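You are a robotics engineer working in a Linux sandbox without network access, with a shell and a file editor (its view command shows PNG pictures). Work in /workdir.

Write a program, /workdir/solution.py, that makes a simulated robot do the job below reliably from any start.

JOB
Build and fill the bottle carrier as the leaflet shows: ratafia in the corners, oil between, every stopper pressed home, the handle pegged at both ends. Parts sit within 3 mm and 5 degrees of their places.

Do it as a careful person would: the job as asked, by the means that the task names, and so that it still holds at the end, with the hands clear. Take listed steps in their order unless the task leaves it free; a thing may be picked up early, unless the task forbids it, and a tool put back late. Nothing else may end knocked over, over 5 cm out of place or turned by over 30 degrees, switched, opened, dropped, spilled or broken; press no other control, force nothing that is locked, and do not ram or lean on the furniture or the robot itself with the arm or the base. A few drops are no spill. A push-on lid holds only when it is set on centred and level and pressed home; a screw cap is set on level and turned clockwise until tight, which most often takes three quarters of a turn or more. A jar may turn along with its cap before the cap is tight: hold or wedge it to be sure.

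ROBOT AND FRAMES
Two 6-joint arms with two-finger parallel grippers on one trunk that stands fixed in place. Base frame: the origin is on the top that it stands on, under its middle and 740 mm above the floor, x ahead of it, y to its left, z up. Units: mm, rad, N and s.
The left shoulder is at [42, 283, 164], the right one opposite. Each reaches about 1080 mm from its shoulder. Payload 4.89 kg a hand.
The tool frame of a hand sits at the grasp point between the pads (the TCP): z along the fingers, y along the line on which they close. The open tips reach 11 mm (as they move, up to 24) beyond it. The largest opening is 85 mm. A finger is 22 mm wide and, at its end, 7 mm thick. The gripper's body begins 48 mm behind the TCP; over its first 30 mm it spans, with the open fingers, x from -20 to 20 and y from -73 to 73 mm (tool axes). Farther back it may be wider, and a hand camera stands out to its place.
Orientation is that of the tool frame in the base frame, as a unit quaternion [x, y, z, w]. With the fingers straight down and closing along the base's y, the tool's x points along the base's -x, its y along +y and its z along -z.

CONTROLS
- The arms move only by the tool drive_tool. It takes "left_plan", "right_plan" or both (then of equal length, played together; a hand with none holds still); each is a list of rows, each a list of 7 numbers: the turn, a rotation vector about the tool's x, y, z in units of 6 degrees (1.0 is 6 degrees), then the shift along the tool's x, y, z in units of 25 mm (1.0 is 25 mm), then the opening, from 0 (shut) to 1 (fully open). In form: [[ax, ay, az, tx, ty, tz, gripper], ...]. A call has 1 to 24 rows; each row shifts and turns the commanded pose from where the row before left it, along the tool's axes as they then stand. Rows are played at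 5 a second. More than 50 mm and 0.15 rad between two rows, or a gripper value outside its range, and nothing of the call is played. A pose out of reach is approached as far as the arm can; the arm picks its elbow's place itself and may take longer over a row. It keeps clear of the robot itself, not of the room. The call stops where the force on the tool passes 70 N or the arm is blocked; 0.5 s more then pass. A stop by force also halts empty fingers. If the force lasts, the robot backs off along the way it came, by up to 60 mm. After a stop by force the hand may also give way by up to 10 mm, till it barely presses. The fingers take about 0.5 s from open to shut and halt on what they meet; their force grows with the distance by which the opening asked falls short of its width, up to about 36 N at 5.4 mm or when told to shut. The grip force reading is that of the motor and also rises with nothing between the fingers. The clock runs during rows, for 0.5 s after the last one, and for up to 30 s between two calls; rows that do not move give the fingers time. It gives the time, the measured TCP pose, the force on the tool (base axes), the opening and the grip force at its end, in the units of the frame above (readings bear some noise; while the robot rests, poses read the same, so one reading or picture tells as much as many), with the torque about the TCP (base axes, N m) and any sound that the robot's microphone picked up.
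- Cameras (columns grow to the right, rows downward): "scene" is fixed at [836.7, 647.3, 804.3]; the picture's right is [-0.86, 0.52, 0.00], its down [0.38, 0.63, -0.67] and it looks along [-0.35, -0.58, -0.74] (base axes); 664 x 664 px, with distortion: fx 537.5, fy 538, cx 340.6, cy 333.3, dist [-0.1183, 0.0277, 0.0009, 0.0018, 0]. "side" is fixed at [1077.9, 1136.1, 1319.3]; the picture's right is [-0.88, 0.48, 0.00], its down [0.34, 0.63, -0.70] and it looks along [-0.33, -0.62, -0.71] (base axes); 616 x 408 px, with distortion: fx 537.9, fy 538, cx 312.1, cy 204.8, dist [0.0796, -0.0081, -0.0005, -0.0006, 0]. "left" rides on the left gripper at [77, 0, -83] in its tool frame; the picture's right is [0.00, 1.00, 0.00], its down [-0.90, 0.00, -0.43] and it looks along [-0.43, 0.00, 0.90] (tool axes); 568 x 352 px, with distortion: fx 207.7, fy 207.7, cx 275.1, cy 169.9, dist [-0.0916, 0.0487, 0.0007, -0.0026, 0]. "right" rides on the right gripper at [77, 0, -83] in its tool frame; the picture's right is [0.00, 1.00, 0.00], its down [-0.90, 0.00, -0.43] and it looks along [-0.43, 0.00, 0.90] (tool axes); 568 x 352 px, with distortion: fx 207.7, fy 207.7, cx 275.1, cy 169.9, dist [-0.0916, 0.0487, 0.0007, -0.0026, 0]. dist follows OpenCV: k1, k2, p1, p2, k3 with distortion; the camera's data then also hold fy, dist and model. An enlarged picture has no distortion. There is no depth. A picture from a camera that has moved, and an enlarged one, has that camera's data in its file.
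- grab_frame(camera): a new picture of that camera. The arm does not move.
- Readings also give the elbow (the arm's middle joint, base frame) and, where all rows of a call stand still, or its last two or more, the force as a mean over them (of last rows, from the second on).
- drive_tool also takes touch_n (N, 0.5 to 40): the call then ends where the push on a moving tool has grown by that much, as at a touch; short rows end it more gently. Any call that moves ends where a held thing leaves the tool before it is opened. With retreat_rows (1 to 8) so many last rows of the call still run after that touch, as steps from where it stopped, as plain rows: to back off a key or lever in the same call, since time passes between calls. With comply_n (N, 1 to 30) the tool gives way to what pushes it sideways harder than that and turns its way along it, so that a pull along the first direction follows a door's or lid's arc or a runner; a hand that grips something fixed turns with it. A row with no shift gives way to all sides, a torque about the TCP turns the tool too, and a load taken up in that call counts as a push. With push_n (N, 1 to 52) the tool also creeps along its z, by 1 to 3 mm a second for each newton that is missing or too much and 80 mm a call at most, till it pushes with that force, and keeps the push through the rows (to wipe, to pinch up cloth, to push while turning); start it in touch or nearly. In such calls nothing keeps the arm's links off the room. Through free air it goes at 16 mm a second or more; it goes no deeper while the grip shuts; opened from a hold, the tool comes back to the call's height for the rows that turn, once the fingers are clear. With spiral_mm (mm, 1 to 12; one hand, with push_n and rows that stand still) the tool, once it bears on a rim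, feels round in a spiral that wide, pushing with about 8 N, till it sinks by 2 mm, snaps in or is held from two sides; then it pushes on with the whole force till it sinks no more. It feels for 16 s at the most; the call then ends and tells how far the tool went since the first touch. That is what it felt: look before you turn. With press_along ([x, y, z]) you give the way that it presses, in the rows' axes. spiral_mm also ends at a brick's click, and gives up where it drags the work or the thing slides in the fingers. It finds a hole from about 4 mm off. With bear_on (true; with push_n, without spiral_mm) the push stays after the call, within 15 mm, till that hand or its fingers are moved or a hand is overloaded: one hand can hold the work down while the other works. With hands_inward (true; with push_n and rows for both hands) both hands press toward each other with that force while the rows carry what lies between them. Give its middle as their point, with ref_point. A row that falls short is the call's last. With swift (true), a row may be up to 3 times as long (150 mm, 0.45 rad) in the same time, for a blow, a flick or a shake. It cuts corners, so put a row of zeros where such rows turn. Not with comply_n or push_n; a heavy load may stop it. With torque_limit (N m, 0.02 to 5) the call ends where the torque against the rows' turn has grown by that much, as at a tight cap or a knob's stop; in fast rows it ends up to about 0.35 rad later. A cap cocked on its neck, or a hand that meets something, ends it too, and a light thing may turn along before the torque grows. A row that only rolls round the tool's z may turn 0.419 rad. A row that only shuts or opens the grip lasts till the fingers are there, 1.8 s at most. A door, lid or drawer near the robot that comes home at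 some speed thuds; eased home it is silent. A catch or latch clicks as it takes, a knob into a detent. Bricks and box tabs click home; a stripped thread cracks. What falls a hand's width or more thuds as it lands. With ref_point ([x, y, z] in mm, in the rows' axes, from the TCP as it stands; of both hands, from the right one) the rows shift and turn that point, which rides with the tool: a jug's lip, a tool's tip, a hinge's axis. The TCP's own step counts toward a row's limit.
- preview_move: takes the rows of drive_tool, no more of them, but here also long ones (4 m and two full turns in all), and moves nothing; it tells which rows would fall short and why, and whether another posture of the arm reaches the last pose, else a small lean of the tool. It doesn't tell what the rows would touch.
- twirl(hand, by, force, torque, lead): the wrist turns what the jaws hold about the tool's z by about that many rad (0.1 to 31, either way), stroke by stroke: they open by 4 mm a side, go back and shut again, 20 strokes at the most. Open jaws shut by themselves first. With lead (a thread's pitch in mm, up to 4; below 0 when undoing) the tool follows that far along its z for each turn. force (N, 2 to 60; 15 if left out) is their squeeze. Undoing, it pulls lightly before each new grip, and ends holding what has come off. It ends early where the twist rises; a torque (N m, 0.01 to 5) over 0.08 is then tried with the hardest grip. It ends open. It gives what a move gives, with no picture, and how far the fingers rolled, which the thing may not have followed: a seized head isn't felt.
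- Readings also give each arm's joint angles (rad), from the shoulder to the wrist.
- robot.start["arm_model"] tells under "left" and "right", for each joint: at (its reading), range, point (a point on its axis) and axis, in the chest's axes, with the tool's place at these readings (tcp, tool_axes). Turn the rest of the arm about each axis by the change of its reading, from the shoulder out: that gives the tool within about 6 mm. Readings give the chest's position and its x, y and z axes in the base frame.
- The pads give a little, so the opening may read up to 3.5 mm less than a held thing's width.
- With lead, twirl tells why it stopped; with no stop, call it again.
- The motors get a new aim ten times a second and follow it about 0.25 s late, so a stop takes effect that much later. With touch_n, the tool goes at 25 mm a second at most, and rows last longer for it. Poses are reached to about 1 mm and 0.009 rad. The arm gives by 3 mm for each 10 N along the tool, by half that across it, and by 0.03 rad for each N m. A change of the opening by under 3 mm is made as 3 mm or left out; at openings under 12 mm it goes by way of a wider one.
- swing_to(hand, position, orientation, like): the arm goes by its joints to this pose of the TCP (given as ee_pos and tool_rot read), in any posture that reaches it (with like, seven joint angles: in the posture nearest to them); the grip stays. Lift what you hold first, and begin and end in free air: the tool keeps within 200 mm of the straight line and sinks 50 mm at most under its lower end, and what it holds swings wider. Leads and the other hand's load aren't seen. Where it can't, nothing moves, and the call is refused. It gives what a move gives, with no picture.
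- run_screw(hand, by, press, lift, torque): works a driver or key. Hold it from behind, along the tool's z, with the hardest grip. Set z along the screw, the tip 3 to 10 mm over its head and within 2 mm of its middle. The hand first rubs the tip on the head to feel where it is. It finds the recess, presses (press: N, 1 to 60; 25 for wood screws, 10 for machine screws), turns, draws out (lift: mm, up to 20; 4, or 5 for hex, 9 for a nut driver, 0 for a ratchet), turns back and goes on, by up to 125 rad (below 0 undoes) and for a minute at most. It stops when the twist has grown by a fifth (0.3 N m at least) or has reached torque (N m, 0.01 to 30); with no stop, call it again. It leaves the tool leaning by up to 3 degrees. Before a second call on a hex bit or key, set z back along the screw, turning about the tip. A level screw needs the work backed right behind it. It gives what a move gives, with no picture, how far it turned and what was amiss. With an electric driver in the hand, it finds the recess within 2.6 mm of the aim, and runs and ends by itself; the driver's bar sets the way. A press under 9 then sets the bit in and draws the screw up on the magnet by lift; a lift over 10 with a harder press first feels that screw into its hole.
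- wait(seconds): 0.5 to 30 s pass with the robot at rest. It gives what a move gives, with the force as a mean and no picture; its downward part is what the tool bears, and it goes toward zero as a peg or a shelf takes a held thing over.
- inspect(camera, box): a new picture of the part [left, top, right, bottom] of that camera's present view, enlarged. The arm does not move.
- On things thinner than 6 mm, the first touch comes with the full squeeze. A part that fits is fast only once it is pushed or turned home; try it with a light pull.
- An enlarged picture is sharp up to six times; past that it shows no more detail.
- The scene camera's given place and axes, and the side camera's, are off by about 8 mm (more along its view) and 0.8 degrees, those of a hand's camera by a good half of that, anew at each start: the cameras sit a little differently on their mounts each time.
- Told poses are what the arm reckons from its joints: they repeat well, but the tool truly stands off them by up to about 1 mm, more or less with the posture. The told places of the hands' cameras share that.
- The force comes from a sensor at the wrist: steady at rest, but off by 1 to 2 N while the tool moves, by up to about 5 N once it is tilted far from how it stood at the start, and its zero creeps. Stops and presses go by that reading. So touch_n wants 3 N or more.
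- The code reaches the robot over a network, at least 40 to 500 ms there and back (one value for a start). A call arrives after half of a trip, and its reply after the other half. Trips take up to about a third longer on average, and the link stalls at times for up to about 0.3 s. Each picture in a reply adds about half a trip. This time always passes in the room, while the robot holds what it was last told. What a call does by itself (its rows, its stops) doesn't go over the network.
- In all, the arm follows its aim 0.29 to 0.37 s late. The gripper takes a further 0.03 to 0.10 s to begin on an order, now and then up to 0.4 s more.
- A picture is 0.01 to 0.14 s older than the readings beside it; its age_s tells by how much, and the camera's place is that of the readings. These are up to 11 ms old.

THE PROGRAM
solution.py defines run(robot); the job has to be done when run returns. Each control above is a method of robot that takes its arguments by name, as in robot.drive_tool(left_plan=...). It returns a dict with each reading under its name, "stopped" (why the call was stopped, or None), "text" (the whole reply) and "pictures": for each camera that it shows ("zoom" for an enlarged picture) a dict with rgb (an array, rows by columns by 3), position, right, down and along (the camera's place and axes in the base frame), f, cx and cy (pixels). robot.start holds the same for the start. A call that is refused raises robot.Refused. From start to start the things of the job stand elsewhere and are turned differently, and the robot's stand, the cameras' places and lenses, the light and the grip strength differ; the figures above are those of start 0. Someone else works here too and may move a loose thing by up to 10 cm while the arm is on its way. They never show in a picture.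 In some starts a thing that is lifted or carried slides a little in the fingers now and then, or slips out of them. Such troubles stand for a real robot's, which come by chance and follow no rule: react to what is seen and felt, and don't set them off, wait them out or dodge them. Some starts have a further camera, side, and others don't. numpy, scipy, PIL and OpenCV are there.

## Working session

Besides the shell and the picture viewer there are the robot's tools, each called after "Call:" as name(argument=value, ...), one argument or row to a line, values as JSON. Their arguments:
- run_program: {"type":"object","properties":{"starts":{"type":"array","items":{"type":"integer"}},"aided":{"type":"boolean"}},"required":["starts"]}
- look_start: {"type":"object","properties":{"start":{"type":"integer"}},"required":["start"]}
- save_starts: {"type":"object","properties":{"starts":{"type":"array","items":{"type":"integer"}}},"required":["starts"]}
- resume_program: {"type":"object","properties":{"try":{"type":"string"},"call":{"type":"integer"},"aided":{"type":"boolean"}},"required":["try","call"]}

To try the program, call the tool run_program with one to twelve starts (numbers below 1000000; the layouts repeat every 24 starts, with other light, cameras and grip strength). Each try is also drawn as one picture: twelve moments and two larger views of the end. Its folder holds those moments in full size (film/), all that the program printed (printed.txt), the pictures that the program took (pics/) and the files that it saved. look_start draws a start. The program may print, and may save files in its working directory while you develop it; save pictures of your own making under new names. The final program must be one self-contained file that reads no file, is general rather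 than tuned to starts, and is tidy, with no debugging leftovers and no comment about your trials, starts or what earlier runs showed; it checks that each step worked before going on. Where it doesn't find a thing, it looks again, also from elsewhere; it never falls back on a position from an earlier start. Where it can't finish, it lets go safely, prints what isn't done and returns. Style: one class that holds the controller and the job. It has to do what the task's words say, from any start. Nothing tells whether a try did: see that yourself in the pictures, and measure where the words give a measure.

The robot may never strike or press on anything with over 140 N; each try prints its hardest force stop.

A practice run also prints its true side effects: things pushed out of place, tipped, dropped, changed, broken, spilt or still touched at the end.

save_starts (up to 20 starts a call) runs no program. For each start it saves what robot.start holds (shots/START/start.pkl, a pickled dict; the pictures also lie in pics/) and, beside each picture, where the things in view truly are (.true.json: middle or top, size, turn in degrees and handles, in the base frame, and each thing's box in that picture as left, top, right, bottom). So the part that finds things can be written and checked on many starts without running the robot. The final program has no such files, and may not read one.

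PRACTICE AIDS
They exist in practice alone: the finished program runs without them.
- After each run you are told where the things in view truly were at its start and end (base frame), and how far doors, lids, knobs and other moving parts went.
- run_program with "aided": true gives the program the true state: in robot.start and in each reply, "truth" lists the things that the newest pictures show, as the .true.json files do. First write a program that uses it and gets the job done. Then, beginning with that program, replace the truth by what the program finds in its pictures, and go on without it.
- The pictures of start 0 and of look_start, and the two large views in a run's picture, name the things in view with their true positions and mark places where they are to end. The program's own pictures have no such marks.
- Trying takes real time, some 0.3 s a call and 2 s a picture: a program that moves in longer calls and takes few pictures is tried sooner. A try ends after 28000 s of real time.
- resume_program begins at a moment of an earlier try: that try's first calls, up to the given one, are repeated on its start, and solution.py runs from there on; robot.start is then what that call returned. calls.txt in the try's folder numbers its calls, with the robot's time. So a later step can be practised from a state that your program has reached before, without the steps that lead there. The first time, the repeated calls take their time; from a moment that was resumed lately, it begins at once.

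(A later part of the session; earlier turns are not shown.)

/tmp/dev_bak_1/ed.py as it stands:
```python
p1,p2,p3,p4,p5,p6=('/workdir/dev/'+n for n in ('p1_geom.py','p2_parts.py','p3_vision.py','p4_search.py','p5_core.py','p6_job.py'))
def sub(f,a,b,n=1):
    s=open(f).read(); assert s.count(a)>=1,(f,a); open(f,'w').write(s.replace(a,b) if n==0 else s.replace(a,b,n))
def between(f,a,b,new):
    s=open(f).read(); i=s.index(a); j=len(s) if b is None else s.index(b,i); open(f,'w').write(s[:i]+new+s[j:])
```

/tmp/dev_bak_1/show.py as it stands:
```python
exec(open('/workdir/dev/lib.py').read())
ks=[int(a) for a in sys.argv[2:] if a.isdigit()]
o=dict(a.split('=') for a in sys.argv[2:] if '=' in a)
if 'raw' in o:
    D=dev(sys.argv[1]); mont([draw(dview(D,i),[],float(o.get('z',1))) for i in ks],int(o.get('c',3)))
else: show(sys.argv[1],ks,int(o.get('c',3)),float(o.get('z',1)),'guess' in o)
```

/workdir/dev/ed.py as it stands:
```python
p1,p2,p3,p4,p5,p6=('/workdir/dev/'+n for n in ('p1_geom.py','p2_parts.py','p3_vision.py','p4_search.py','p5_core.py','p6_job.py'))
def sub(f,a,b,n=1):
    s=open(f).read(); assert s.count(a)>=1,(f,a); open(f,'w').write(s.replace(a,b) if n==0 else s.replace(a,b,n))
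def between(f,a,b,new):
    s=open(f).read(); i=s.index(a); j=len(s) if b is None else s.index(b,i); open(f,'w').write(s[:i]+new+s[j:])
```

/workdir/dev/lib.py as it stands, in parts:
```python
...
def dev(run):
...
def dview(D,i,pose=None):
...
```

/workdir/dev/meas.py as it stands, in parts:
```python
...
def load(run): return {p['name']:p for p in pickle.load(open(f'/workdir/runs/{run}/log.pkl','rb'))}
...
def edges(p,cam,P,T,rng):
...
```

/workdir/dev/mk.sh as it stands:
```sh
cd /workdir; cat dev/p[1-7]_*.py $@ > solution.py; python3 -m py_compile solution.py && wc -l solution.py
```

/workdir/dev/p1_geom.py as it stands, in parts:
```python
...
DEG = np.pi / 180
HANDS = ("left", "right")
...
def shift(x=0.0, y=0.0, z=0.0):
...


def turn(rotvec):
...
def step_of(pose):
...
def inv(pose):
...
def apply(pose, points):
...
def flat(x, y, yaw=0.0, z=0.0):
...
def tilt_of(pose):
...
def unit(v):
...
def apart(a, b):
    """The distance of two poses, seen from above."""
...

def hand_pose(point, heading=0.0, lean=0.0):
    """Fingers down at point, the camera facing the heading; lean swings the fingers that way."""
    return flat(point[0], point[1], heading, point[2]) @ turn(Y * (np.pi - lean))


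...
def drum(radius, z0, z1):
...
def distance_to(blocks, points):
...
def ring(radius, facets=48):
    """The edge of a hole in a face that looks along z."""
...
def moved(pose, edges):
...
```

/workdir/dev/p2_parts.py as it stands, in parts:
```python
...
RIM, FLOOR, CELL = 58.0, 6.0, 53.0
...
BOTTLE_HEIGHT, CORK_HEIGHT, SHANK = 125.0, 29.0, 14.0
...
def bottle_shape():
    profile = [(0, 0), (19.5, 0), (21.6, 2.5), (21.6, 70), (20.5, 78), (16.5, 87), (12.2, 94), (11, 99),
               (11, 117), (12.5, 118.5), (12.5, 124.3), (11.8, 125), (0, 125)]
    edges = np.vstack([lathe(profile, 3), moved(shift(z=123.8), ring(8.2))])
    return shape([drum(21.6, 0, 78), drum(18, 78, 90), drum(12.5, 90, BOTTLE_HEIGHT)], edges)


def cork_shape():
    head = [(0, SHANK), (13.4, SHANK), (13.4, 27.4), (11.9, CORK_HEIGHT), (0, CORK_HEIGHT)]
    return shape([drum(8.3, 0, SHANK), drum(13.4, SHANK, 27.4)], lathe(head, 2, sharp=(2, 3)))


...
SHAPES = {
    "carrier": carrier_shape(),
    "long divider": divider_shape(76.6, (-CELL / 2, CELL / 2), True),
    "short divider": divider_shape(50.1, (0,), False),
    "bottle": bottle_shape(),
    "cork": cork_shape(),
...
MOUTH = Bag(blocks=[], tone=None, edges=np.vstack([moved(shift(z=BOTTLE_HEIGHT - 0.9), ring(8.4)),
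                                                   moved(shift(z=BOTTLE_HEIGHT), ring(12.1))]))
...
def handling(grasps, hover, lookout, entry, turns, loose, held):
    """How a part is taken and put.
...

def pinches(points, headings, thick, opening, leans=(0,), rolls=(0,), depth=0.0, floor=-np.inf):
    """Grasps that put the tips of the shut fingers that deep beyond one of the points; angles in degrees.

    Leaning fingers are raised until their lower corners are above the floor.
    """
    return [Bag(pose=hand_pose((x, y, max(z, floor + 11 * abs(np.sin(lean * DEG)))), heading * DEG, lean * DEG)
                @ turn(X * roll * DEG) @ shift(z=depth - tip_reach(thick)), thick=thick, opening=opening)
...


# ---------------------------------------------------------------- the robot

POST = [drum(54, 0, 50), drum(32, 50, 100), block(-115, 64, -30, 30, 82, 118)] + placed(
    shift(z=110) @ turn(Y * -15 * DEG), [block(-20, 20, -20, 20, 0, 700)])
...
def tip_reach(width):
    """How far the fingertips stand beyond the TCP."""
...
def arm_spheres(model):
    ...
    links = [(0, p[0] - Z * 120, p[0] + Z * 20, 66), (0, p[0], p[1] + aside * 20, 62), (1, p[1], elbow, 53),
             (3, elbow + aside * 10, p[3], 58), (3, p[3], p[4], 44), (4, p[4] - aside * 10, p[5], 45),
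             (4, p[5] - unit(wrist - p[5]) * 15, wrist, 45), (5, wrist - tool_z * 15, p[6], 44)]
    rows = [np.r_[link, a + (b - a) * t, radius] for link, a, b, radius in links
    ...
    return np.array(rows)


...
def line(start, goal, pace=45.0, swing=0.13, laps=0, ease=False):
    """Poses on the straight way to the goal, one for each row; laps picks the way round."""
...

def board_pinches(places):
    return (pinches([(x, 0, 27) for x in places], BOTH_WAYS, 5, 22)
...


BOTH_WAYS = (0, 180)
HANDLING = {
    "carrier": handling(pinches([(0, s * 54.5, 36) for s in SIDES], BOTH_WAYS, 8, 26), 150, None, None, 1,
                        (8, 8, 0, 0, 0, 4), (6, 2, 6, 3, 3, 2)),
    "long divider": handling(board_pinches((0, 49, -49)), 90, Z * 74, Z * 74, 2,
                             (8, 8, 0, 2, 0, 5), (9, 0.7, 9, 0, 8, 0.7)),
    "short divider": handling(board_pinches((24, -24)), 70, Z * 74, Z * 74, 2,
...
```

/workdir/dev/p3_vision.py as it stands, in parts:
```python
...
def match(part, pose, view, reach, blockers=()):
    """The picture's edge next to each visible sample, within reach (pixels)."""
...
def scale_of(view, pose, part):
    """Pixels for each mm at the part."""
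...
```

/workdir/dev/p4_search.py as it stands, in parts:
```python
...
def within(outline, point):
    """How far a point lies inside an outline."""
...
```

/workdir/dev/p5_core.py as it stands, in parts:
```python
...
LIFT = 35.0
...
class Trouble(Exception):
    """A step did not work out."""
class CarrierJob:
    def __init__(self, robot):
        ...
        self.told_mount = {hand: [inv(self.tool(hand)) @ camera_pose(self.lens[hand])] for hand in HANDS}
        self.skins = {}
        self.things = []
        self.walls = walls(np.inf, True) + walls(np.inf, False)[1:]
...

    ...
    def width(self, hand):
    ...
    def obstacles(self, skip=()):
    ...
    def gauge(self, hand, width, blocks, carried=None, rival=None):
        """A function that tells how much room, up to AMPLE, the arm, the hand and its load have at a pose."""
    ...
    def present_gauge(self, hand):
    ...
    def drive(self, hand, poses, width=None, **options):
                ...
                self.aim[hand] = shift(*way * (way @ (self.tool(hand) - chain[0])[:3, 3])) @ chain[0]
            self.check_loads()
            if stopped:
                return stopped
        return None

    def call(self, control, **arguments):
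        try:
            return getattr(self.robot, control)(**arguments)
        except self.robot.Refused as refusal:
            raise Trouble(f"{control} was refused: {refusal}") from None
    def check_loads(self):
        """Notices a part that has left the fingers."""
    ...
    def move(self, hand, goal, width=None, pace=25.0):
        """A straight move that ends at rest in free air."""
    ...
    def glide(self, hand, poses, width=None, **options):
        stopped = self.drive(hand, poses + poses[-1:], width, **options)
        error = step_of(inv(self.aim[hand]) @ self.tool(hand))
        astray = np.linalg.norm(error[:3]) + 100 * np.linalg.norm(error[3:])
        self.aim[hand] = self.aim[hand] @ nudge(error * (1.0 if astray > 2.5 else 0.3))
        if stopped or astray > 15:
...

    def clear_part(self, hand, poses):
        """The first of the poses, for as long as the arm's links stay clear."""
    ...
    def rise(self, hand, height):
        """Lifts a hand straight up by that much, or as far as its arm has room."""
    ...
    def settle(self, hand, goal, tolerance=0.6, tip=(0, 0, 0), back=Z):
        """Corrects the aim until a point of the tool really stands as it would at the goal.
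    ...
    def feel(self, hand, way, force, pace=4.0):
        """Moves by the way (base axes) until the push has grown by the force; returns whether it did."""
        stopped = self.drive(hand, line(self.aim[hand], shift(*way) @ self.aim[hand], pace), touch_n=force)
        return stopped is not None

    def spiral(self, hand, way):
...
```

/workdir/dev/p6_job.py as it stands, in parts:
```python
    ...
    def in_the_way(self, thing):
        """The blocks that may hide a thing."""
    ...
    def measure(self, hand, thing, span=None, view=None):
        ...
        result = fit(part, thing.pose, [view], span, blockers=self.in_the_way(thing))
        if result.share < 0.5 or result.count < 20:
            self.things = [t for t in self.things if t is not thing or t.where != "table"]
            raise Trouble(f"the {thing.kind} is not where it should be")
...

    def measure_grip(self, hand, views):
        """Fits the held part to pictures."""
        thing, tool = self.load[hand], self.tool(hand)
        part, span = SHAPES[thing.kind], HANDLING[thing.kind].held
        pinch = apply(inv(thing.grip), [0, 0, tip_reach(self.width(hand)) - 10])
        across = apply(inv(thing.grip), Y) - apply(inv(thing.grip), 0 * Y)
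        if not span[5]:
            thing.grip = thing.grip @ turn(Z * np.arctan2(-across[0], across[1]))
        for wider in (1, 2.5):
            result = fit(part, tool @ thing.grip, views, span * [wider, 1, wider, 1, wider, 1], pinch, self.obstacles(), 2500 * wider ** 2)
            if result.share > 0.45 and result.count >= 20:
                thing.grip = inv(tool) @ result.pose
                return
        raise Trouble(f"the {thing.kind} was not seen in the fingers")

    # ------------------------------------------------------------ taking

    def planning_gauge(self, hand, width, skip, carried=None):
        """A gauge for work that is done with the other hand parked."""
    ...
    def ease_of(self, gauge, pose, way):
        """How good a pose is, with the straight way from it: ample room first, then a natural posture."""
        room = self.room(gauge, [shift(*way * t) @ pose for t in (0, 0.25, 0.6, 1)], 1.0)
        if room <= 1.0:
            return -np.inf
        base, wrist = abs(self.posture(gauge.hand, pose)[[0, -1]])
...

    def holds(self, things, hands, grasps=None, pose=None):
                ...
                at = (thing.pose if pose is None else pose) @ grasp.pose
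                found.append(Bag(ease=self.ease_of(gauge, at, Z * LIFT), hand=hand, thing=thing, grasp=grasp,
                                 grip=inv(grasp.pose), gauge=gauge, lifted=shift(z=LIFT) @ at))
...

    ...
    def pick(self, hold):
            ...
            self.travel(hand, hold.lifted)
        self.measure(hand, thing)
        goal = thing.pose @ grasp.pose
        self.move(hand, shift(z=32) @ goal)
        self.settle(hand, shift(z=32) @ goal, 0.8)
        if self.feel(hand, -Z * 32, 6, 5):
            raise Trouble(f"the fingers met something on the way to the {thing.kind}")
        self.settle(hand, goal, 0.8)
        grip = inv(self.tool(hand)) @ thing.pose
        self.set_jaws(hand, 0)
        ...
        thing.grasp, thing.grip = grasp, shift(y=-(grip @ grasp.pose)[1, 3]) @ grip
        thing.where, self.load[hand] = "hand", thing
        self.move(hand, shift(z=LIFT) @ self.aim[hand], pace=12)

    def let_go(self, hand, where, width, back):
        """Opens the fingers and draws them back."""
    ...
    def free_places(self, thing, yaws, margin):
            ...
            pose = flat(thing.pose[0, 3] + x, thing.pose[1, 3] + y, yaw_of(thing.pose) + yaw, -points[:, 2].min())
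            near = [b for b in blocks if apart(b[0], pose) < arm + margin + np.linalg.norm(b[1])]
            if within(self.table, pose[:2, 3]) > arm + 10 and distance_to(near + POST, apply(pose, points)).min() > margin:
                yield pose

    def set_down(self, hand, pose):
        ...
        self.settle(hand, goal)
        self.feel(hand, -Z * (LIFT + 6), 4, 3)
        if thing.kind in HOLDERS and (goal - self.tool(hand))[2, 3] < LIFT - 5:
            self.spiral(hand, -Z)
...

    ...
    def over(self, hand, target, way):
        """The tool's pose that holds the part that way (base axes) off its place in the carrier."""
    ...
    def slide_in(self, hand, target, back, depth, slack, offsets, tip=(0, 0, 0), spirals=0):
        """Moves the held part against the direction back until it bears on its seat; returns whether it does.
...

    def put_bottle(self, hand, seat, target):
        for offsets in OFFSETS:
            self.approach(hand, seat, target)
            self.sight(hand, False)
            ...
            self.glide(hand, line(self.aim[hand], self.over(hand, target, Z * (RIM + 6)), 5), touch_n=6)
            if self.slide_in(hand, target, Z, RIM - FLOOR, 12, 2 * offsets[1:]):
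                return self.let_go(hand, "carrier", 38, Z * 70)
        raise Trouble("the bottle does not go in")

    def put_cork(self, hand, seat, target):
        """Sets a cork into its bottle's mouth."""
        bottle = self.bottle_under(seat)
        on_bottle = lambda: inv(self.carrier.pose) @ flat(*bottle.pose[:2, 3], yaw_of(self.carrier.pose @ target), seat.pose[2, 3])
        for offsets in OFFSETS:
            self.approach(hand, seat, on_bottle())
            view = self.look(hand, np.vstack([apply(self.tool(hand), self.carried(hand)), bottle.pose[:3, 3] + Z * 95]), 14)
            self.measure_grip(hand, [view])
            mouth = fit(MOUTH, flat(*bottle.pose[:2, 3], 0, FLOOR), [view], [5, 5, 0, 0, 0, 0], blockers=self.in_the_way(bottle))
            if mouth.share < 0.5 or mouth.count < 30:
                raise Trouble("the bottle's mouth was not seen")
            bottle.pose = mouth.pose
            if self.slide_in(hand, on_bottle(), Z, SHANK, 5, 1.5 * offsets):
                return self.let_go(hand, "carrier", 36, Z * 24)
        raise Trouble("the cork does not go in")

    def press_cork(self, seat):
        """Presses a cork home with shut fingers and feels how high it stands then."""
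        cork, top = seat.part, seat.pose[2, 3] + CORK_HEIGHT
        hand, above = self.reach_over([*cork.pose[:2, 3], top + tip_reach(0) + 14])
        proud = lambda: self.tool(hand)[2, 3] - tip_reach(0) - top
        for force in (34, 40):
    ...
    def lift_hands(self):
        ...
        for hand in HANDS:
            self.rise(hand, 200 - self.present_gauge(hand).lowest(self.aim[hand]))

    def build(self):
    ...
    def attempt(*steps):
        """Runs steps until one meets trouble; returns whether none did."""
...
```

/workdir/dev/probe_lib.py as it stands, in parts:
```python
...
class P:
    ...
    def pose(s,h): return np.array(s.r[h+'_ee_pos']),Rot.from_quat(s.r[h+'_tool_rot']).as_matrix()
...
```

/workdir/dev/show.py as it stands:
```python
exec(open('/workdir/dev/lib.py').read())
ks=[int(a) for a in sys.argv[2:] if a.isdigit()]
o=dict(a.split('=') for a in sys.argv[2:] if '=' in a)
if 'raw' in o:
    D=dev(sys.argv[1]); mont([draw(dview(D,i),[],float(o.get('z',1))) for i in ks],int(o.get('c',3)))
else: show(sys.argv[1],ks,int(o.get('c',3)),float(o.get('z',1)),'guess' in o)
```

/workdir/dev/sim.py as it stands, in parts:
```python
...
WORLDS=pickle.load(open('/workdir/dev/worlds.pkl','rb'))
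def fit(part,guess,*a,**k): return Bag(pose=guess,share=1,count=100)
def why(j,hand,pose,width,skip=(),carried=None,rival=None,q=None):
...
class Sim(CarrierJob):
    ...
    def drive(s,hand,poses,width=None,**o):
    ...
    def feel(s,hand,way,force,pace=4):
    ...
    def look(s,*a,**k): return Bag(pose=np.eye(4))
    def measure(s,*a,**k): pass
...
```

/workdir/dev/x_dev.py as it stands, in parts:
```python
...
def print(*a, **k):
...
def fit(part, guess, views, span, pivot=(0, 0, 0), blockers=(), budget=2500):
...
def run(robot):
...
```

```bash
cd /workdir && grep -l "slipped\|left the tool\|leaves the tool" runs/*/log.txt runs/*/printed.txt runs/*/calls.txt 2>/dev/null; cat > /tmp/a4.py <<'E'
exec(open('/workdir/dev/lib.py').read())
import multiprocessing as mp
cv2.setNumThreads(1)
def one(run):
    D=dev(run.split('/')[-1]); out=[]
    for k,f in enumerate(D['fits']):
        if f['kind'] in HANDLING and f['kind']!='carrier' and np.any(f['pivot']):
            views=[dview(D,i,p) for i,p in f['views']]; part=SHAPES[f['kind']]; s=''
            rs=[fit(part,f['guess'],views,f['span']*[w,1,w,1,w,1],f['pivot'],f['blockers']) for w in (0.3,1)]
            for r in rs:
                d=step_of(shift(*-f['pivot'])@inv(f['guess'])@r.pose@shift(*f['pivot']))
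                s+=' | %.2f %4d  %5.1f %5.1f %5.1f'%(r.share,r.count,d[0],d[2],d[4]/DEG)
            diff=np.linalg.norm((rs[0].pose-rs[1].pose)[:3,3])
            if diff>0.7: out.append('%s %3d %-13s'%(run[-7:],k,f['kind'])+s+'  diff %.1f'%diff)
    return '\n'.join(out)
with mp.Pool(2) as p: print('\n'.join(p.map(one,sorted(glob.glob('/workdir/runs/033_*')))))
E
export OMP_NUM_THREADS=1 OPENBLAS_NUM_THREADS=1; time python3 /tmp/a4.py
```

```text
start48  38 bottle        | 0.73  130   -0.4   0.6   0.1 | 0.76  134   -1.1   1.5  -0.1  diff 1.0
start48  55 cork          | 0.92   76   -1.1  -0.2  -0.2 | 0.91   75   -1.7   0.2   0.0  diff 0.8
start48  64 handle        | 0.29  133    3.3  -0.7  -1.4 | 0.25  109    0.1  -2.6  -1.9  diff 13.2
start48  65 handle        | 0.27  125    0.4  -4.7  -3.7 | 0.29  129    0.4  -8.4  -1.4  diff 14.5
start48  69 handle        | 0.30  136    2.8  -1.0  -1.8 | 0.33  145    0.2  -1.8  -1.4  diff 10.4
start48  70 handle        | 0.32  139    0.1  -2.5  -1.4 | 0.38  164    0.4 -12.3  -1.2  diff 9.9
start48  76 handle        | 0.24   79    1.0  -1.1  -2.0 | 0.20   68    3.9  -4.4  -0.8  diff 3.4
start48  77 handle        | 0.17   57    4.9  -1.8  -0.1 | 0.31  101   25.8   5.8   1.6  diff 18.2
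start48  83 handle        | 0.25   82    1.5   1.1  -1.7 | 0.14   46    4.8  -3.2  -1.3  diff 7.5
start48  84 handle        | 0.23   71    2.0   1.5  -1.8 | 0.21   69   25.9   9.0   8.4  diff 12.5
start49  12 short divider | 0.77  314    0.0  -0.6   0.2 | 0.83  340   -0.2   0.4  -0.4  diff 0.8
start49  40 bottle        | 0.65  115   -0.4   1.0   0.3 | 0.68  121   -1.8   2.5   0.1  diff 1.9
start49  43 bottle        | 0.55   57   -0.2   2.6  -0.6 | 0.61   65   -0.5   2.2   0.2  diff 1.8
start49  47 cork          | 0.89   91   -0.8   1.0  -0.7 | 0.91   91   -1.2   1.5  -0.4  diff 0.8
start50   8 long divider  | 0.76  376   -0.2   0.1  -0.4 | 0.71  352   -0.8  -0.0   0.6  diff 1.9
start50  12 short divider | 0.78  234    0.8  -0.9   3.3 | 0.82  265    1.6  -0.5   5.2  diff 0.7
start50  34 bottle        | 0.76  133   -0.6   1.3   0.1 | 0.71  123   -1.7   2.6  -0.4  diff 1.3
start50  42 bottle        | 0.64   67   -0.0  -0.5  -0.9 | 0.60   64   -0.0   0.7   0.4  diff 2.9
start56  23 bottle        | 0.84  150   -1.2   1.8  -0.0 | 0.83  148   -1.8   2.6  -0.3  diff 0.8
start56  29 bottle        | 0.83  148   -0.9   1.5   0.0 | 0.85  151   -1.7   2.5  -0.3  diff 1.0
start56  32 bottle        | 0.81  144   -0.7   0.9   0.1 | 0.72  126    0.6   0.0  -1.3  diff 4.0
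start56  38 bottle        | 0.71  120   -0.1   0.4  -0.3 | 0.68  110    0.8  -0.0  -4.2  diff 8.6
start56  40 bottle        | 0.57   94    0.5   0.4  -0.3 | 0.71  120   -0.9   0.9   4.7  diff 11.2
start56  42 bottle        | 0.78  133   -0.3  -0.2  -0.0 | 0.59   98    0.9  -0.5  -4.9  diff 10.8
start56  44 bottle        | 0.58   99    0.4   0.0  -0.4 | 0.57   94    3.8  -1.4   1.3  diff 1.4
start56  46 bottle        | 0.58   95    0.4  -0.4  -0.5 | 0.58   97   -1.4   0.3  -1.3  diff 0.8
start56  48 bottle        | 0.60  101    0.8  -1.0  -0.3 | 0.64  109    2.1  -1.7   0.3  diff 0.8
start56  50 bottle        | 0.56   94    0.0   0.3  -0.6 | 0.63  107   -6.5   3.8   1.8  diff 11.7
start56  73 handle        | 0.94  249   -1.1   0.5  -0.3 | 0.95  252   -1.3   1.3  -0.2  diff 1.0
start56  76 handle        | 0.94  269    0.6   0.0   0.0 | 0.93  269    0.8  -1.0  -0.2  diff 1.4
start58   9 long divider  | 0.37  182    0.0   0.6  -1.9 | 0.39  170   -3.5   6.8 -11.2  diff 14.8
start58  10 long divider  | 0.39  188   -2.8   5.5  -7.0 | 0.90  368   -2.3   1.1 -16.4  diff 6.6
start58  13 long divider  | 0.27  108   -2.2   2.1  -2.3 | 0.38  147   -3.2   2.2 -10.2  diff 7.7
start58  14 long divider  | 0.30  120   -2.3   2.5  -6.6 | 0.92  359   -2.0  -2.4 -16.8  diff 6.5
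start58  31 bottle        | 0.71  128   -0.9   0.7   0.1 | 0.74  132   -1.8   1.7   0.4  diff 1.9
start58  34 bottle        | 0.69  121   -0.3   0.4   0.4 | 0.69  122   -1.2   1.6   0.1  diff 1.2
start58  37 bottle        | 0.69  121   -1.3   0.6  -0.0 | 0.77  136   -2.3   1.5  -0.4  diff 1.0
start58  43 bottle        | 0.71  125   -1.0   0.9   0.7 | 0.68  119   -1.8   2.1  -0.0  diff 1.3
start58  48 cork          | 0.89   85   -0.9   0.9   0.0 | 0.95   91   -1.3   1.5  -0.1  diff 0.7
start58  51 cork          | 0.76   75    0.2   0.4   0.6 | 0.83   90   -0.8   1.6   1.4  diff 1.8
start63  25 bottle        | 0.67  119   -1.3   1.4  -0.0 | 0.79  139   -2.8   3.1  -0.5  diff 1.9
start63  28 bottle        | 0.74  128   -1.0   1.8   0.1 | 0.78  135   -1.7   2.6  -0.1  diff 0.8
start63  31 bottle        | 0.78  137   -0.4   1.2   0.2 | 0.75  135   -1.3   2.2  -0.1  diff 1.1
start63  34 bottle        | 0.78  137   -0.6   1.0   0.0 | 0.73  127   -1.1   1.8  -0.1  diff 0.8
start63  40 bottle        | 0.77   74    0.1   2.4  -0.5 | 0.73   72    0.2   3.8  -0.1  diff 1.4
start63  57 cork          | 0.89   91   -0.3   1.2  -0.4 | 0.89   91   -0.7   1.8  -0.1  diff 0.8
start63  63 handle        | 0.56  127   -3.4  -0.4   1.4 | 0.68  137   -3.6   0.0   5.8  diff 15.8
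real	0m14.985s
user	0m26.855s
sys	0m1.725s
```

```bash
cd /workdir && cat > /tmp/a5.py <<'E'
exec(open('/workdir/dev/lib.py').read())
kind=sys.argv[1]; G={}
for run in sorted(glob.glob('/workdir/runs/033_*')):
    D=dev(run.split('/')[-1]); prev=None
    for k,f in enumerate(D['fits']):
        if f['kind']==kind:
            held=np.any(f['pivot'])
            if held and prev is False and tilt_of(D['views'][f['views'][0][0]]['tool'])<3*DEG:
                v=dview(D,*f['views'][0]); part=SHAPES[kind]; s=scale_of(v,f['guess'],part)
                m=match(part,f['guess'],v,1.2*s,f['blockers'])
                eye=apply(inv(f['guess']),v.pose[:3,3]); depth=np.linalg.norm(m.points-eye,axis=1)
                side=(unit(m.points[:,:2])@unit(eye[:2]))
                for p,o,d,sd,ok in zip(m.points,m.offset,depth,side,m.found):
                    r=np.hypot(*p[:2]); key=(round(p[2]/ (8 if 4<p[2]<116 and kind=='bottle' else 0.1))*(8 if 4<p[2]<116 and kind=='bottle' else 0.1),round(r,0 if 4<p[2]<116 and kind=='bottle' else 1),'near' if sd>0.6 else 'far' if sd<-0.6 else 'side')
                    if ok: G.setdefault(key,[]).append(o*d/v.f)
            prev=bool(held)
for k in sorted(G):
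    if len(G[k])>20: print('z %.1f r %.1f %s'%k,len(G[k]),np.round(np.percentile(G[k],[25,50,75]),2))
E
python3 /tmp/a5.py bottle; python3 /tmp/a5.py cork; python3 dev/show.py 033_start63 25 57 c=2 z=2 guess=1
```

```text
z 2.5 r 21.6 near 393 [0.38 0.58 0.88]
z 2.5 r 21.6 side 161 [0.22 0.51 0.82]
z 8.0 r 22.0 side 165 [0.24 0.54 0.88]
z 16.0 r 22.0 side 166 [0.31 0.61 0.9 ]
z 24.0 r 22.0 side 109 [0.33 0.55 0.85]
z 32.0 r 22.0 side 167 [0.25 0.49 0.8 ]
z 40.0 r 22.0 side 167 [0.06 0.46 0.74]
z 48.0 r 22.0 side 112 [-0.25  0.38  0.61]
z 56.0 r 22.0 side 168 [-0.17  0.17  0.47]
z 64.0 r 22.0 side 112 [-0.26  0.21  0.5 ]
z 72.0 r 21.0 side 112 [-0.21  0.05  0.39]
z 72.0 r 22.0 side 161 [-0.26  0.15  0.49]
z 80.0 r 20.0 side 64 [-0.15  0.07  0.49]
z 80.0 r 21.0 side 56 [-0.21  0.01  0.41]
z 117.0 r 11.0 near 352 [-0.01  0.22  0.46]
z 117.0 r 11.0 side 124 [-0.38 -0.01  0.48]
z 118.5 r 12.5 near 354 [-0.36 -0.13  0.1 ]
z 118.5 r 12.5 side 82 [-0.11  0.06  0.25]
z 123.8 r 8.2 far 384 [-0.56 -0.28 -0.02]
z 123.8 r 8.2 near 393 [-0.24  0.01  0.22]
z 123.8 r 8.2 side 552 [-0.49 -0.19  0.08]
z 124.3 r 12.5 far 256 [-0.15  0.07  0.4 ]
z 124.3 r 12.5 side 82 [-0.2  -0.01  0.19]
z 125.0 r 11.8 far 137 [-0.05  0.26  0.56]
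z 14.0 r 13.4 near 461 [-0.1   0.11  0.38]
z 14.0 r 13.4 side 145 [-0.11  0.09  0.32]
z 27.4 r 13.4 far 394 [0.03 0.23 0.5 ]
z 27.4 r 13.4 near 427 [-0.34 -0.07  0.18]
z 27.4 r 13.4 side 272 [-0.15  0.12  0.35]
z 29.0 r 11.9 far 460 [0.14 0.35 0.61]
z 29.0 r 11.9 near 437 [-0.34 -0.08  0.17]
z 29.0 r 11.9 side 652 [-0.05  0.18  0.38]
```

View /tmp/m.png

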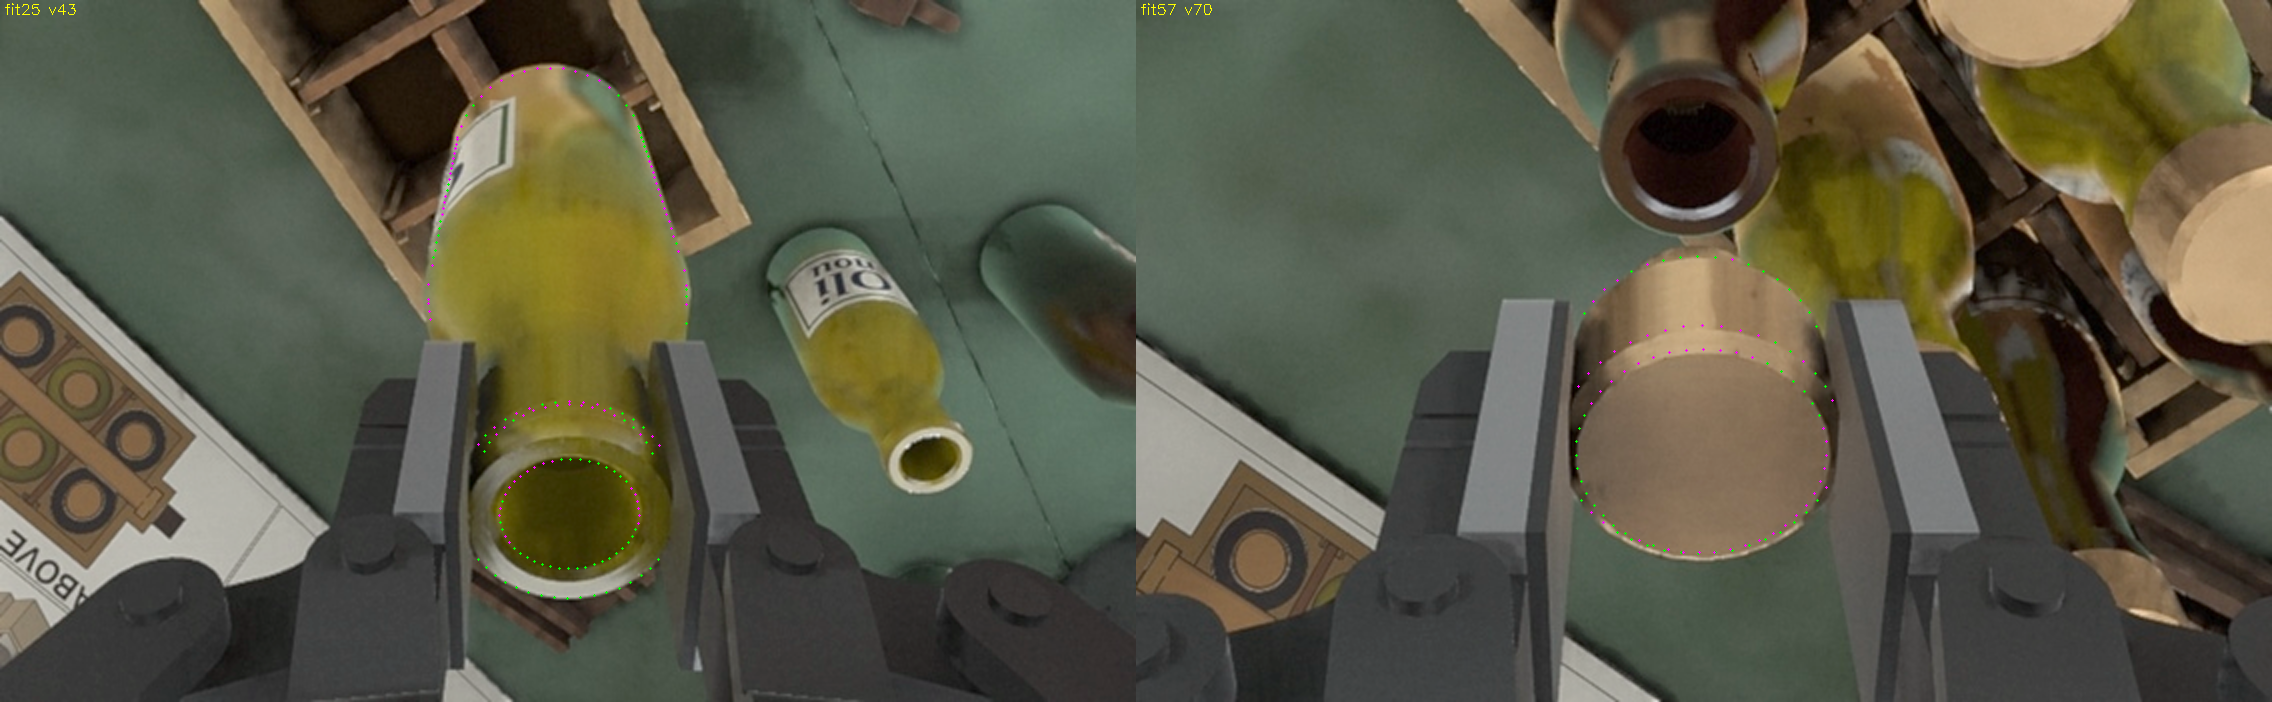

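```bash
cd /workdir && cat > /tmp/e1.py <<'E'
exec(open('/workdir/dev/ed.py').read())
sub(p2,"""[(0, 0), (19.5, 0), (21.6, 2.5), (21.6, 70), (20.5, 78), (16.5, 87), (12.2, 94), (11, 99),""","""[(0, 0), (20, 0), (22.1, 2.5), (21.9, 70), (20.6, 78), (16.5, 87), (12.2, 94), (11, 99),""")
sub(p2,"moved(shift(z=123.8), ring(8.2))","moved(shift(z=123.9), ring(8.35))")
sub(p2,"drum(21.6, 0, 78)","drum(22, 0, 74)")
sub(p2,"drum(18, 78, 90)","drum(18, 74, 90)")
sub(p2,"[(0, SHANK), (13.4, SHANK), (13.4, 27.4), (11.9, CORK_HEIGHT), (0, CORK_HEIGHT)]","[(0, SHANK), (13.5, SHANK), (13.5, 27.5), (12.05, CORK_HEIGHT), (0, CORK_HEIGHT)]")
sub(p2,"drum(13.4, SHANK, 27.4)","drum(13.5, SHANK, 27.5)")
between(p2,"def pinches(","# ---------------------------------------------------------------- the robot",'''def pinches(points, headings, thick, opening, leans=(0,), rolls=(0,), depth=0.0, floor=-np.inf, flaw=0.0):
    """Grasps that put the tips of the shut fingers that deep beyond one of the points; angles in degrees.

    Leaning fingers are raised until their lower corners are above the floor. The flaw counts against a grasp.
    """
    return [Bag(pose=hand_pose((x, y, max(z, floor + 11 * abs(np.sin(lean * DEG)))), heading * DEG)
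                @ turn(X * roll * DEG) @ turn(Y * -lean * DEG) @ shift(z=depth - tip_reach(thick)),
                thick=thick, opening=opening, flaw=flaw)
            for x, y, z in points for roll in rolls for lean in leans for heading in headings]


''')
between(p2,"def board_pinches(","BOTH_WAYS = ",'''def board_pinches(places, flaw=0.0):
    return (pinches([(x, 0, 27) for x in places], BOTH_WAYS, 5, 22, flaw=flaw)
            + pinches([(x, 0, 33) for x in places], BOTH_WAYS, 5, 22, (15, -15, 28, -28, 40, -40), flaw=flaw))


''')
sub(p2,"handling(board_pinches((0, 49, -49)), 90,","handling(board_pinches([0]) + board_pinches((49, -49), 25), 90,")
sub(p2,"(3, p[3], p[4], 44), (4, p[4] - aside * 10, p[5], 45),\n             (4, p[5] - unit(wrist - p[5]) * 15, wrist, 45), (5, wrist - tool_z * 15, p[6], 44)]",
       "(3, p[3], p[4], 65), (4, p[4] - aside * 20, p[5], 48),\n             (4, p[5] - unit(wrist - p[5]) * 20, wrist, 48), (5, wrist - tool_z * 20, p[6], 44)]")
sub(p6,"ease=self.ease_of(gauge, at, Z * LIFT), hand","ease=self.ease_of(gauge, at, Z * LIFT) - grasp.flaw, hand")
between(p6,"    def measure_grip(","    # ------------------------------------------------------------ taking",'''    def measure_grip(self, hand, views):
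        """Fits the held part to pictures; that it has slid in the fingers is believed only on good evidence."""
        thing, tool = self.load[hand], self.tool(hand)
        part, span = SHAPES[thing.kind], HANDLING[thing.kind].held
        across = thing.grip[1, :3]
        square = turn(Z * np.arctan2(-across[0], across[1]) * (span[5] == 0))
        pinch = apply(inv(thing.grip @ square), [0, 0, tip_reach(self.width(hand)) - 10])
        best = None
        for wider in (0.3, 1, 2.5):
            if wider <= 1 or best.share < 0.55:
                result = fit(part, tool @ thing.grip @ square, views, span * [wider, 1, wider, 1, wider, 1], pinch,
                             self.obstacles(), 2500 * max(wider, 1) ** 2)
                best = result if best is None or result.share > best.share + 0.08 else best
        if best.share < 0.45 or best.count < 20:
            raise Trouble(f"the {thing.kind} was not seen in the fingers")
        thing.grip = inv(tool) @ best.pose @ inv(square)

''')
sub(p6,"if result.share < 0.5 or result.count < 20:\n            self.things","if result.share < (0.35 if thing.kind == \"bottle\" else 0.5) or result.count < 20:\n            self.things")
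E
python3 /tmp/e1.py; export OMP_NUM_THREADS=1 OPENBLAS_NUM_THREADS=1; sed -i 's/if diff>0.7:/if diff>0.7 or f["kind"]=="bottle":/' /tmp/a4.py; python3 /tmp/a4.py | grep -v "48.*handle"
```

```text
start48  26 bottle        | 0.90  159   -0.5   0.9  -0.1 | 0.89  156   -0.6   1.0  -0.2  diff 0.1
start48  29 bottle        | 0.95   90   -0.0   2.0  -0.1 | 0.95   90   -0.0   2.0  -0.1  diff 0.1
start48  32 bottle        | 0.77  137   -0.5   0.2   0.0 | 0.77  137   -0.7   0.3   0.0  diff 0.1
start48  35 bottle        | 0.86  153   -0.3   0.2   0.0 | 0.85  152   -0.4   0.2   0.0  diff 0.1
start48  38 bottle        | 0.85  151   -0.1   0.2  -0.1 | 0.85  151   -0.2   0.2  -0.1  diff 0.0
start48  41 bottle        | 0.78  139   -0.4   0.2  -0.5 | 0.75  133   -0.6   0.4  -0.7  diff 0.1
start49  12 short divider | 0.77  314    0.0  -0.6   0.2 | 0.83  340   -0.2   0.4  -0.4  diff 0.8
start49  28 bottle        | 0.84  150   -0.6   0.6   0.6 | 0.77  138   -0.7   0.6   0.7  diff 0.3
start49  31 bottle        | 0.79  138   -0.6   0.6   0.1 | 0.80  140   -0.7   0.7   0.1  diff 0.1
start49  34 bottle        | 0.82  149    0.4   0.2  -0.1 | 0.82  149    0.4   0.2  -0.1  diff 0.0
start49  37 bottle        | 0.80  142   -0.6   0.7   0.1 | 0.82  145   -0.7   0.9   0.0  diff 0.1
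start49  40 bottle        | 0.81  144   -0.1   0.7   0.1 | 0.81  145   -0.1   0.8   0.1  diff 0.1
start49  43 bottle        | 0.66   70   -0.3   1.6  -0.4 | 0.67   71   -0.3   1.7  -0.4  diff 0.1
start49  45 bottle        | 0.70   73    0.2  -0.8   0.4 | 0.71   75    0.2  -1.0   0.3  diff 0.5
start50   8 long divider  | 0.76  376   -0.2   0.1  -0.4 | 0.71  352   -0.8  -0.0   0.6  diff 1.9
start50  12 short divider | 0.78  234    0.8  -0.9   3.3 | 0.82  265    1.6  -0.5   5.2  diff 0.7
start50  25 bottle        | 0.84  148   -0.0   0.4  -0.0 | 0.84  148   -0.0   0.4  -0.1  diff 0.0
start50  28 bottle        | 0.93   90    0.4   1.1  -0.3 | 0.93   90    0.4   1.2  -0.3  diff 0.1
start50  31 bottle        | 0.83  150   -0.1   0.1   0.1 | 0.81  146   -0.0   0.0   0.1  diff 0.1
start50  34 bottle        | 0.78  138   -0.1   0.7  -0.1 | 0.78  137   -0.2   0.7  -0.1  diff 0.1
start50  37 bottle        | 0.82  148   -0.3   0.0   0.2 | 0.83  149   -0.3   0.0   0.2  diff 0.0
start50  40 bottle        | 0.63   66    0.2  -1.1  -0.5 | 0.69   72    0.3  -2.2  -0.6  diff 1.2
start50  42 bottle        | 0.74   78    0.2   2.3   0.9 | 0.66   70   -0.1  -1.1   0.5  diff 3.4
start56  23 bottle        | 0.84  149   -0.5   1.1  -0.1 | 0.83  148   -0.6   1.2  -0.2  diff 0.1
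start56  26 bottle        | 0.81  136   -0.6   0.4  -0.2 | 0.82  138    1.2  -0.2   0.6  diff 0.6
start56  29 bottle        | 0.87  155   -0.5   1.1  -0.2 | 0.88  156   -0.7   1.3  -0.3  diff 0.2
start56  32 bottle        | 0.84  151   -0.3   0.6  -0.1 | 0.66  115    2.3  -1.3  -4.2  diff 10.6
start56  35 bottle        | 0.80  144   -0.2   1.1  -0.2 | 0.81  146   -0.4   1.2  -0.3  diff 0.1
start56  38 bottle        | 0.81  136    0.0   0.3   0.2 | 0.83  141    0.1   0.2   0.2  diff 0.1
start56  40 bottle        | 0.54   92    1.1   0.0  -1.3 | 0.81  139   -5.1   2.8   2.3  diff 13.4
start56  42 bottle        | 0.82  141    0.1  -0.4  -0.1 | 0.65  111    1.5  -0.9  -2.8  diff 6.6
start56  44 bottle        | 0.62  104   -0.3   0.3   0.1 | 0.58  100   -1.9   1.3  -0.1  diff 1.5
start56  46 bottle        | 0.57   96    0.2  -0.6  -0.8 | 0.59  101   -0.9  -0.0  -1.4  diff 0.6
start56  48 bottle        | 0.53   93    0.1  -0.9  -0.9 | 0.65  112    2.5  -2.0   0.1  diff 1.2
start56  50 bottle        | 0.61  103    0.5   0.1  -0.7 | 0.61  105   -2.6   1.6  -0.2  diff 4.6
start56  73 handle        | 0.94  249   -1.1   0.5  -0.3 | 0.95  252   -1.3   1.3  -0.2  diff 1.0
start56  76 handle        | 0.94  269    0.6   0.0   0.0 | 0.93  269    0.8  -1.0  -0.2  diff 1.4
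start58   9 long divider  | 0.37  182    0.0   0.6  -1.9 | 0.39  170   -3.5   6.8 -11.2  diff 14.8
start58  10 long divider  | 0.39  188   -2.8   5.5  -7.0 | 0.90  368   -2.3   1.1 -16.4  diff 6.6
start58  13 long divider  | 0.27  108   -2.2   2.1  -2.3 | 0.38  147   -3.2   2.2 -10.2  diff 7.7
start58  14 long divider  | 0.30  120   -2.3   2.5  -6.6 | 0.92  359   -2.0  -2.4 -16.8  diff 6.5
start58  31 bottle        | 0.85  153   -0.8   0.6  -0.1 | 0.85  153   -0.9   0.8  -0.2  diff 0.2
start58  34 bottle        | 0.81  145    0.0   0.0   0.3 | 0.80  143    0.0   0.0   0.3  diff 0.0
start58  37 bottle        | 0.83  147   -1.0   0.2  -0.2 | 0.83  148   -1.3   0.5  -0.3  diff 0.3
start58  40 bottle        | 0.75  134   -0.4  -0.3   0.1 | 0.74  133   -0.4  -0.3   0.1  diff 0.0
start58  43 bottle        | 0.80  142   -0.1   0.1   0.0 | 0.80  143   -0.1   0.1   0.0  diff 0.0
start58  46 bottle        | 0.71  127   -0.5   0.1  -0.0 | 0.72  129   -0.5   0.1  -0.1  diff 0.1
start58  51 cork          | 0.79   78    0.4   0.1   0.7 | 0.81   79   -0.2   0.9   1.6  diff 1.3
start63  25 bottle        | 0.82  145   -0.9   0.9  -0.1 | 0.78  139   -1.8   1.9  -0.5  diff 1.0
start63  28 bottle        | 0.81  144   -0.4   1.1   0.0 | 0.81  143   -0.5   1.2  -0.0  diff 0.1
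start63  31 bottle        | 0.79  143   -0.3   1.0  -0.0 | 0.79  143   -0.4   1.2  -0.1  diff 0.2
start63  34 bottle        | 0.79  140   -0.3   0.7  -0.1 | 0.80  141   -0.5   0.9  -0.2  diff 0.2
start63  37 bottle        | 0.80  143   -0.1   0.7  -0.1 | 0.81  145   -0.2   0.8  -0.2  diff 0.1
start63  40 bottle        | 0.84   82    0.1   1.7  -0.1 | 0.84   82    0.1   1.8  -0.1  diff 0.1
start63  63 handle        | 0.56  127   -3.4  -0.4   1.4 | 0.68  137   -3.6   0.0   5.8  diff 15.8
```

```bash
cd /workdir && cat > /tmp/e2.py <<'E'
exec(open('/workdir/dev/ed.py').read())
sub(p5,"        self.skins = {}\n","        self.barred = {hand: [] for hand in HANDS}\n        self.skins = {}\n")
sub(p5,'''            self.check_loads()
            if stopped:
                return stopped
''','''            self.check_loads()
            short = "out of reach" in self.read["text"] and np.linalg.norm((self.tool(hand) - self.aim[hand])[:3, 3]) > 2.5
            if short or (stopped and "blocked" in stopped):
                self.aim[hand] = self.tool(hand)
                self.barred[hand].append(self.aim[hand])
                raise Trouble(f"the {hand} arm could not go on")
            if stopped:
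                return stopped
''')
sub(p5,'''        stopped = self.drive(hand, line(self.aim[hand], shift(*way) @ self.aim[hand], pace), touch_n=force)
        return stopped is not None
''','''        poses = self.clear_part(hand, line(self.aim[hand], shift(*way) @ self.aim[hand], pace))
        return self.drive(hand, poses, touch_n=force) is not None
''')
sub(p6,'''        room = self.room(gauge, [shift(*way * t) @ pose for t in (0, 0.25, 0.6, 1)], 1.0)
        if room <= 1.0:
''','''        poses = [shift(*way * t) @ pose for t in (0, 0.25, 0.6, 1)]
        room = self.room(gauge, poses, 1.0)
        if room <= 1.0 or any(unlike(at, bar) < 45 for at in poses for bar in self.barred[gauge.hand]):
''')
sub(p1,'''def hand_pose(''','''def unlike(a, b):
    """How much two poses differ, a turn counting as the way of a point 100 mm out."""
    step = step_of(inv(a) @ b)
    return np.linalg.norm(step[:3]) + 100 * np.linalg.norm(step[3:])


def hand_pose(''')
sub(p5,'''        error = step_of(inv(self.aim[hand]) @ self.tool(hand))
        astray = np.linalg.norm(error[:3]) + 100 * np.linalg.norm(error[3:])
''','''        error, astray = step_of(inv(self.aim[hand]) @ self.tool(hand)), unlike(self.aim[hand], self.tool(hand))
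''')
sub(p6,'''            near = [b for b in blocks if apart(b[0], pose) < arm + margin + np.linalg.norm(b[1])]
            if within(self.table, pose[:2, 3]) > arm + 10 and distance_to(near + POST, apply(pose, points)).min() > margin:
                yield pose
''','''            if within(self.table, pose[:2, 3]) > arm + 10 and np.linalg.norm(pose[:2, 3]) > 170:
                near = [b for b in blocks if apart(b[0], pose) < arm + margin + np.linalg.norm(b[1])]
                if distance_to(near + POST, apply(pose, points)).min() > margin:
                    yield pose
''')
sub(p6,'''        self.feel(hand, -Z * (LIFT + 6), 4, 3)
''','''        if not self.feel(hand, -Z * (LIFT + 15), 4, 3):
            raise Trouble(f"the {thing.kind} did not come down on anything")
''')
sub(p6,'''            if self.slide_in(hand, target, Z, RIM - FLOOR, 12, 2 * offsets[1:]):
                return self.let_go(hand, "carrier", 38, Z * 70)
        raise Trouble("the bottle does not go in")
''','''            if self.slide_in(hand, target, Z, RIM - FLOOR, 12, 2 * offsets[1:]):
                self.let_go(hand, "carrier", 38, Z * 70)
                return self.centre_bottle(hand, bottle, target)
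        raise Trouble("the bottle does not go in")

    def find_mouth(self, bottle, view):
        mouth = fit(MOUTH, flat(*bottle.pose[:2, 3], 0, FLOOR), [view], [5, 5, 0, 0, 0, 0], blockers=self.in_the_way(bottle))
        if mouth.share < 0.5 or mouth.count < 30:
            raise Trouble("the bottle's mouth was not seen")
        bottle.pose = mouth.pose

    def centre_bottle(self, hand, bottle, target):
        """Looks where a bottle has come to stand, and shifts it if that is not the middle of its cell."""
        for _ in range(2):
            self.measure(hand, self.carrier)
            self.find_mouth(bottle, self.look(hand, apply(bottle.pose, MOUTH.edges[:, :3]), 14))
            place = self.carrier.pose @ target
            if apart(bottle.pose, place) < 1.5:
                return
            bottle.pose = shift(*(bottle.pose - place)[:3, 3]) @ place
            self.grab(hand, bottle, bottle.grasp)
            self.settle(hand, self.over(hand, target, Z * 3), 0.4)
            self.feel(hand, -Z * 9, 4, 1.5)
            self.let_go(hand, "carrier", 38, Z * 70)
''')
sub(p6,'''    def put_bottle(self, hand, seat, target):
''','''    def put_bottle(self, hand, seat, target):
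        bottle = self.load[hand]
''')
sub(p6,'''            mouth = fit(MOUTH, flat(*bottle.pose[:2, 3], 0, FLOOR), [view], [5, 5, 0, 0, 0, 0], blockers=self.in_the_way(bottle))
            if mouth.share < 0.5 or mouth.count < 30:
                raise Trouble("the bottle's mouth was not seen")
            bottle.pose = mouth.pose
''','''            self.find_mouth(bottle, view)
''')
sub(p6,'''        self.measure(hand, thing)
        goal = thing.pose @ grasp.pose
''','''        self.measure(hand, thing)
        self.grab(hand, thing, grasp)
        self.move(hand, shift(z=LIFT) @ self.aim[hand], pace=12)

    def grab(self, hand, thing, grasp):
        """Lowers the open fingers round a thing and shuts them."""
        goal = thing.pose @ grasp.pose
''')
sub(p6,'''        thing.where, self.load[hand] = "hand", thing
        self.move(hand, shift(z=LIFT) @ self.aim[hand], pace=12)
''','''        thing.where, self.load[hand] = "hand", thing
''')
sub(p6,'''            self.rise(hand, 200 - self.present_gauge(hand).lowest(self.aim[hand]))
''','''            self.attempt(lambda: self.rise(hand, 200 - self.present_gauge(hand).lowest(self.aim[hand])))
''')
E
python3 /tmp/e2.py; sed -i "s/def fit(part,guess,\*a,\*\*k): return Bag(pose=guess,share=1,count=100)/def fit(part,guess,*a,**k): return Bag(pose=guess,share=1,count=100)/" dev/sim.py; sh dev/mk.sh dev/x_dev.py; export OMP_NUM_THREADS=1 OPENBLAS_NUM_THREADS=1; (timeout 3000 python3 /tmp/t4.py 0 1 15 2 8 10 3 4 5 6 7 9 11 12 13 14 16 17 18 19 20 21 22 23 > /tmp/off1.txt 2>&1 &) ; sleep 420; cat /tmp/off1.txt
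```

```text
1882 solution.py
0 FAIL no handle was found within reach in fill/take_for/bring_to_hand seat 15 least 2 rows 2178 cpu 82 ['moved carrier 28mm 40deg']
== 0 leaflet (278.2 88.0 0.0 | 6.84 tilt 0.00) carrier (436.6 11.0 0.0 | 120.04 tilt 0.00)
   left handle (410.8 441.7 12.0 | 1.78 tilt 0.00) holds 5 targets [-inf, -inf, -inf] ['q-0.45/-0.34/-0.4 leaflet h228 a-42 c99', 'q-0.45/-0.37/-0.4 leaflet h244 a-41 c99']
   right handle (410.8 441.7 12.0 | 1.78 tilt 0.00) holds 0 targets [] ['no IK', 'no IK']
1 ok least 5 rows 2847 cpu 112 ['moved carrier 120mm 30deg', 'moved bottle 89mm 0deg', 'moved peg 161mm -150deg']
2 ok least 6 rows 2755 cpu 134 ['moved carrier 28mm 20deg', 'moved peg 28mm 0deg']
15 ok least 17 rows 2961 cpu 173 ['moved carrier 20mm 0deg', 'moved peg 220mm 30deg', 'moved peg 45mm 120deg']
10 ok least 11 rows 2724 cpu 96 ['moved peg 0mm -60deg']
8 ok least 8 rows 2650 cpu 109 ['moved carrier 0mm -20deg', 'moved peg 156mm -150deg']
```

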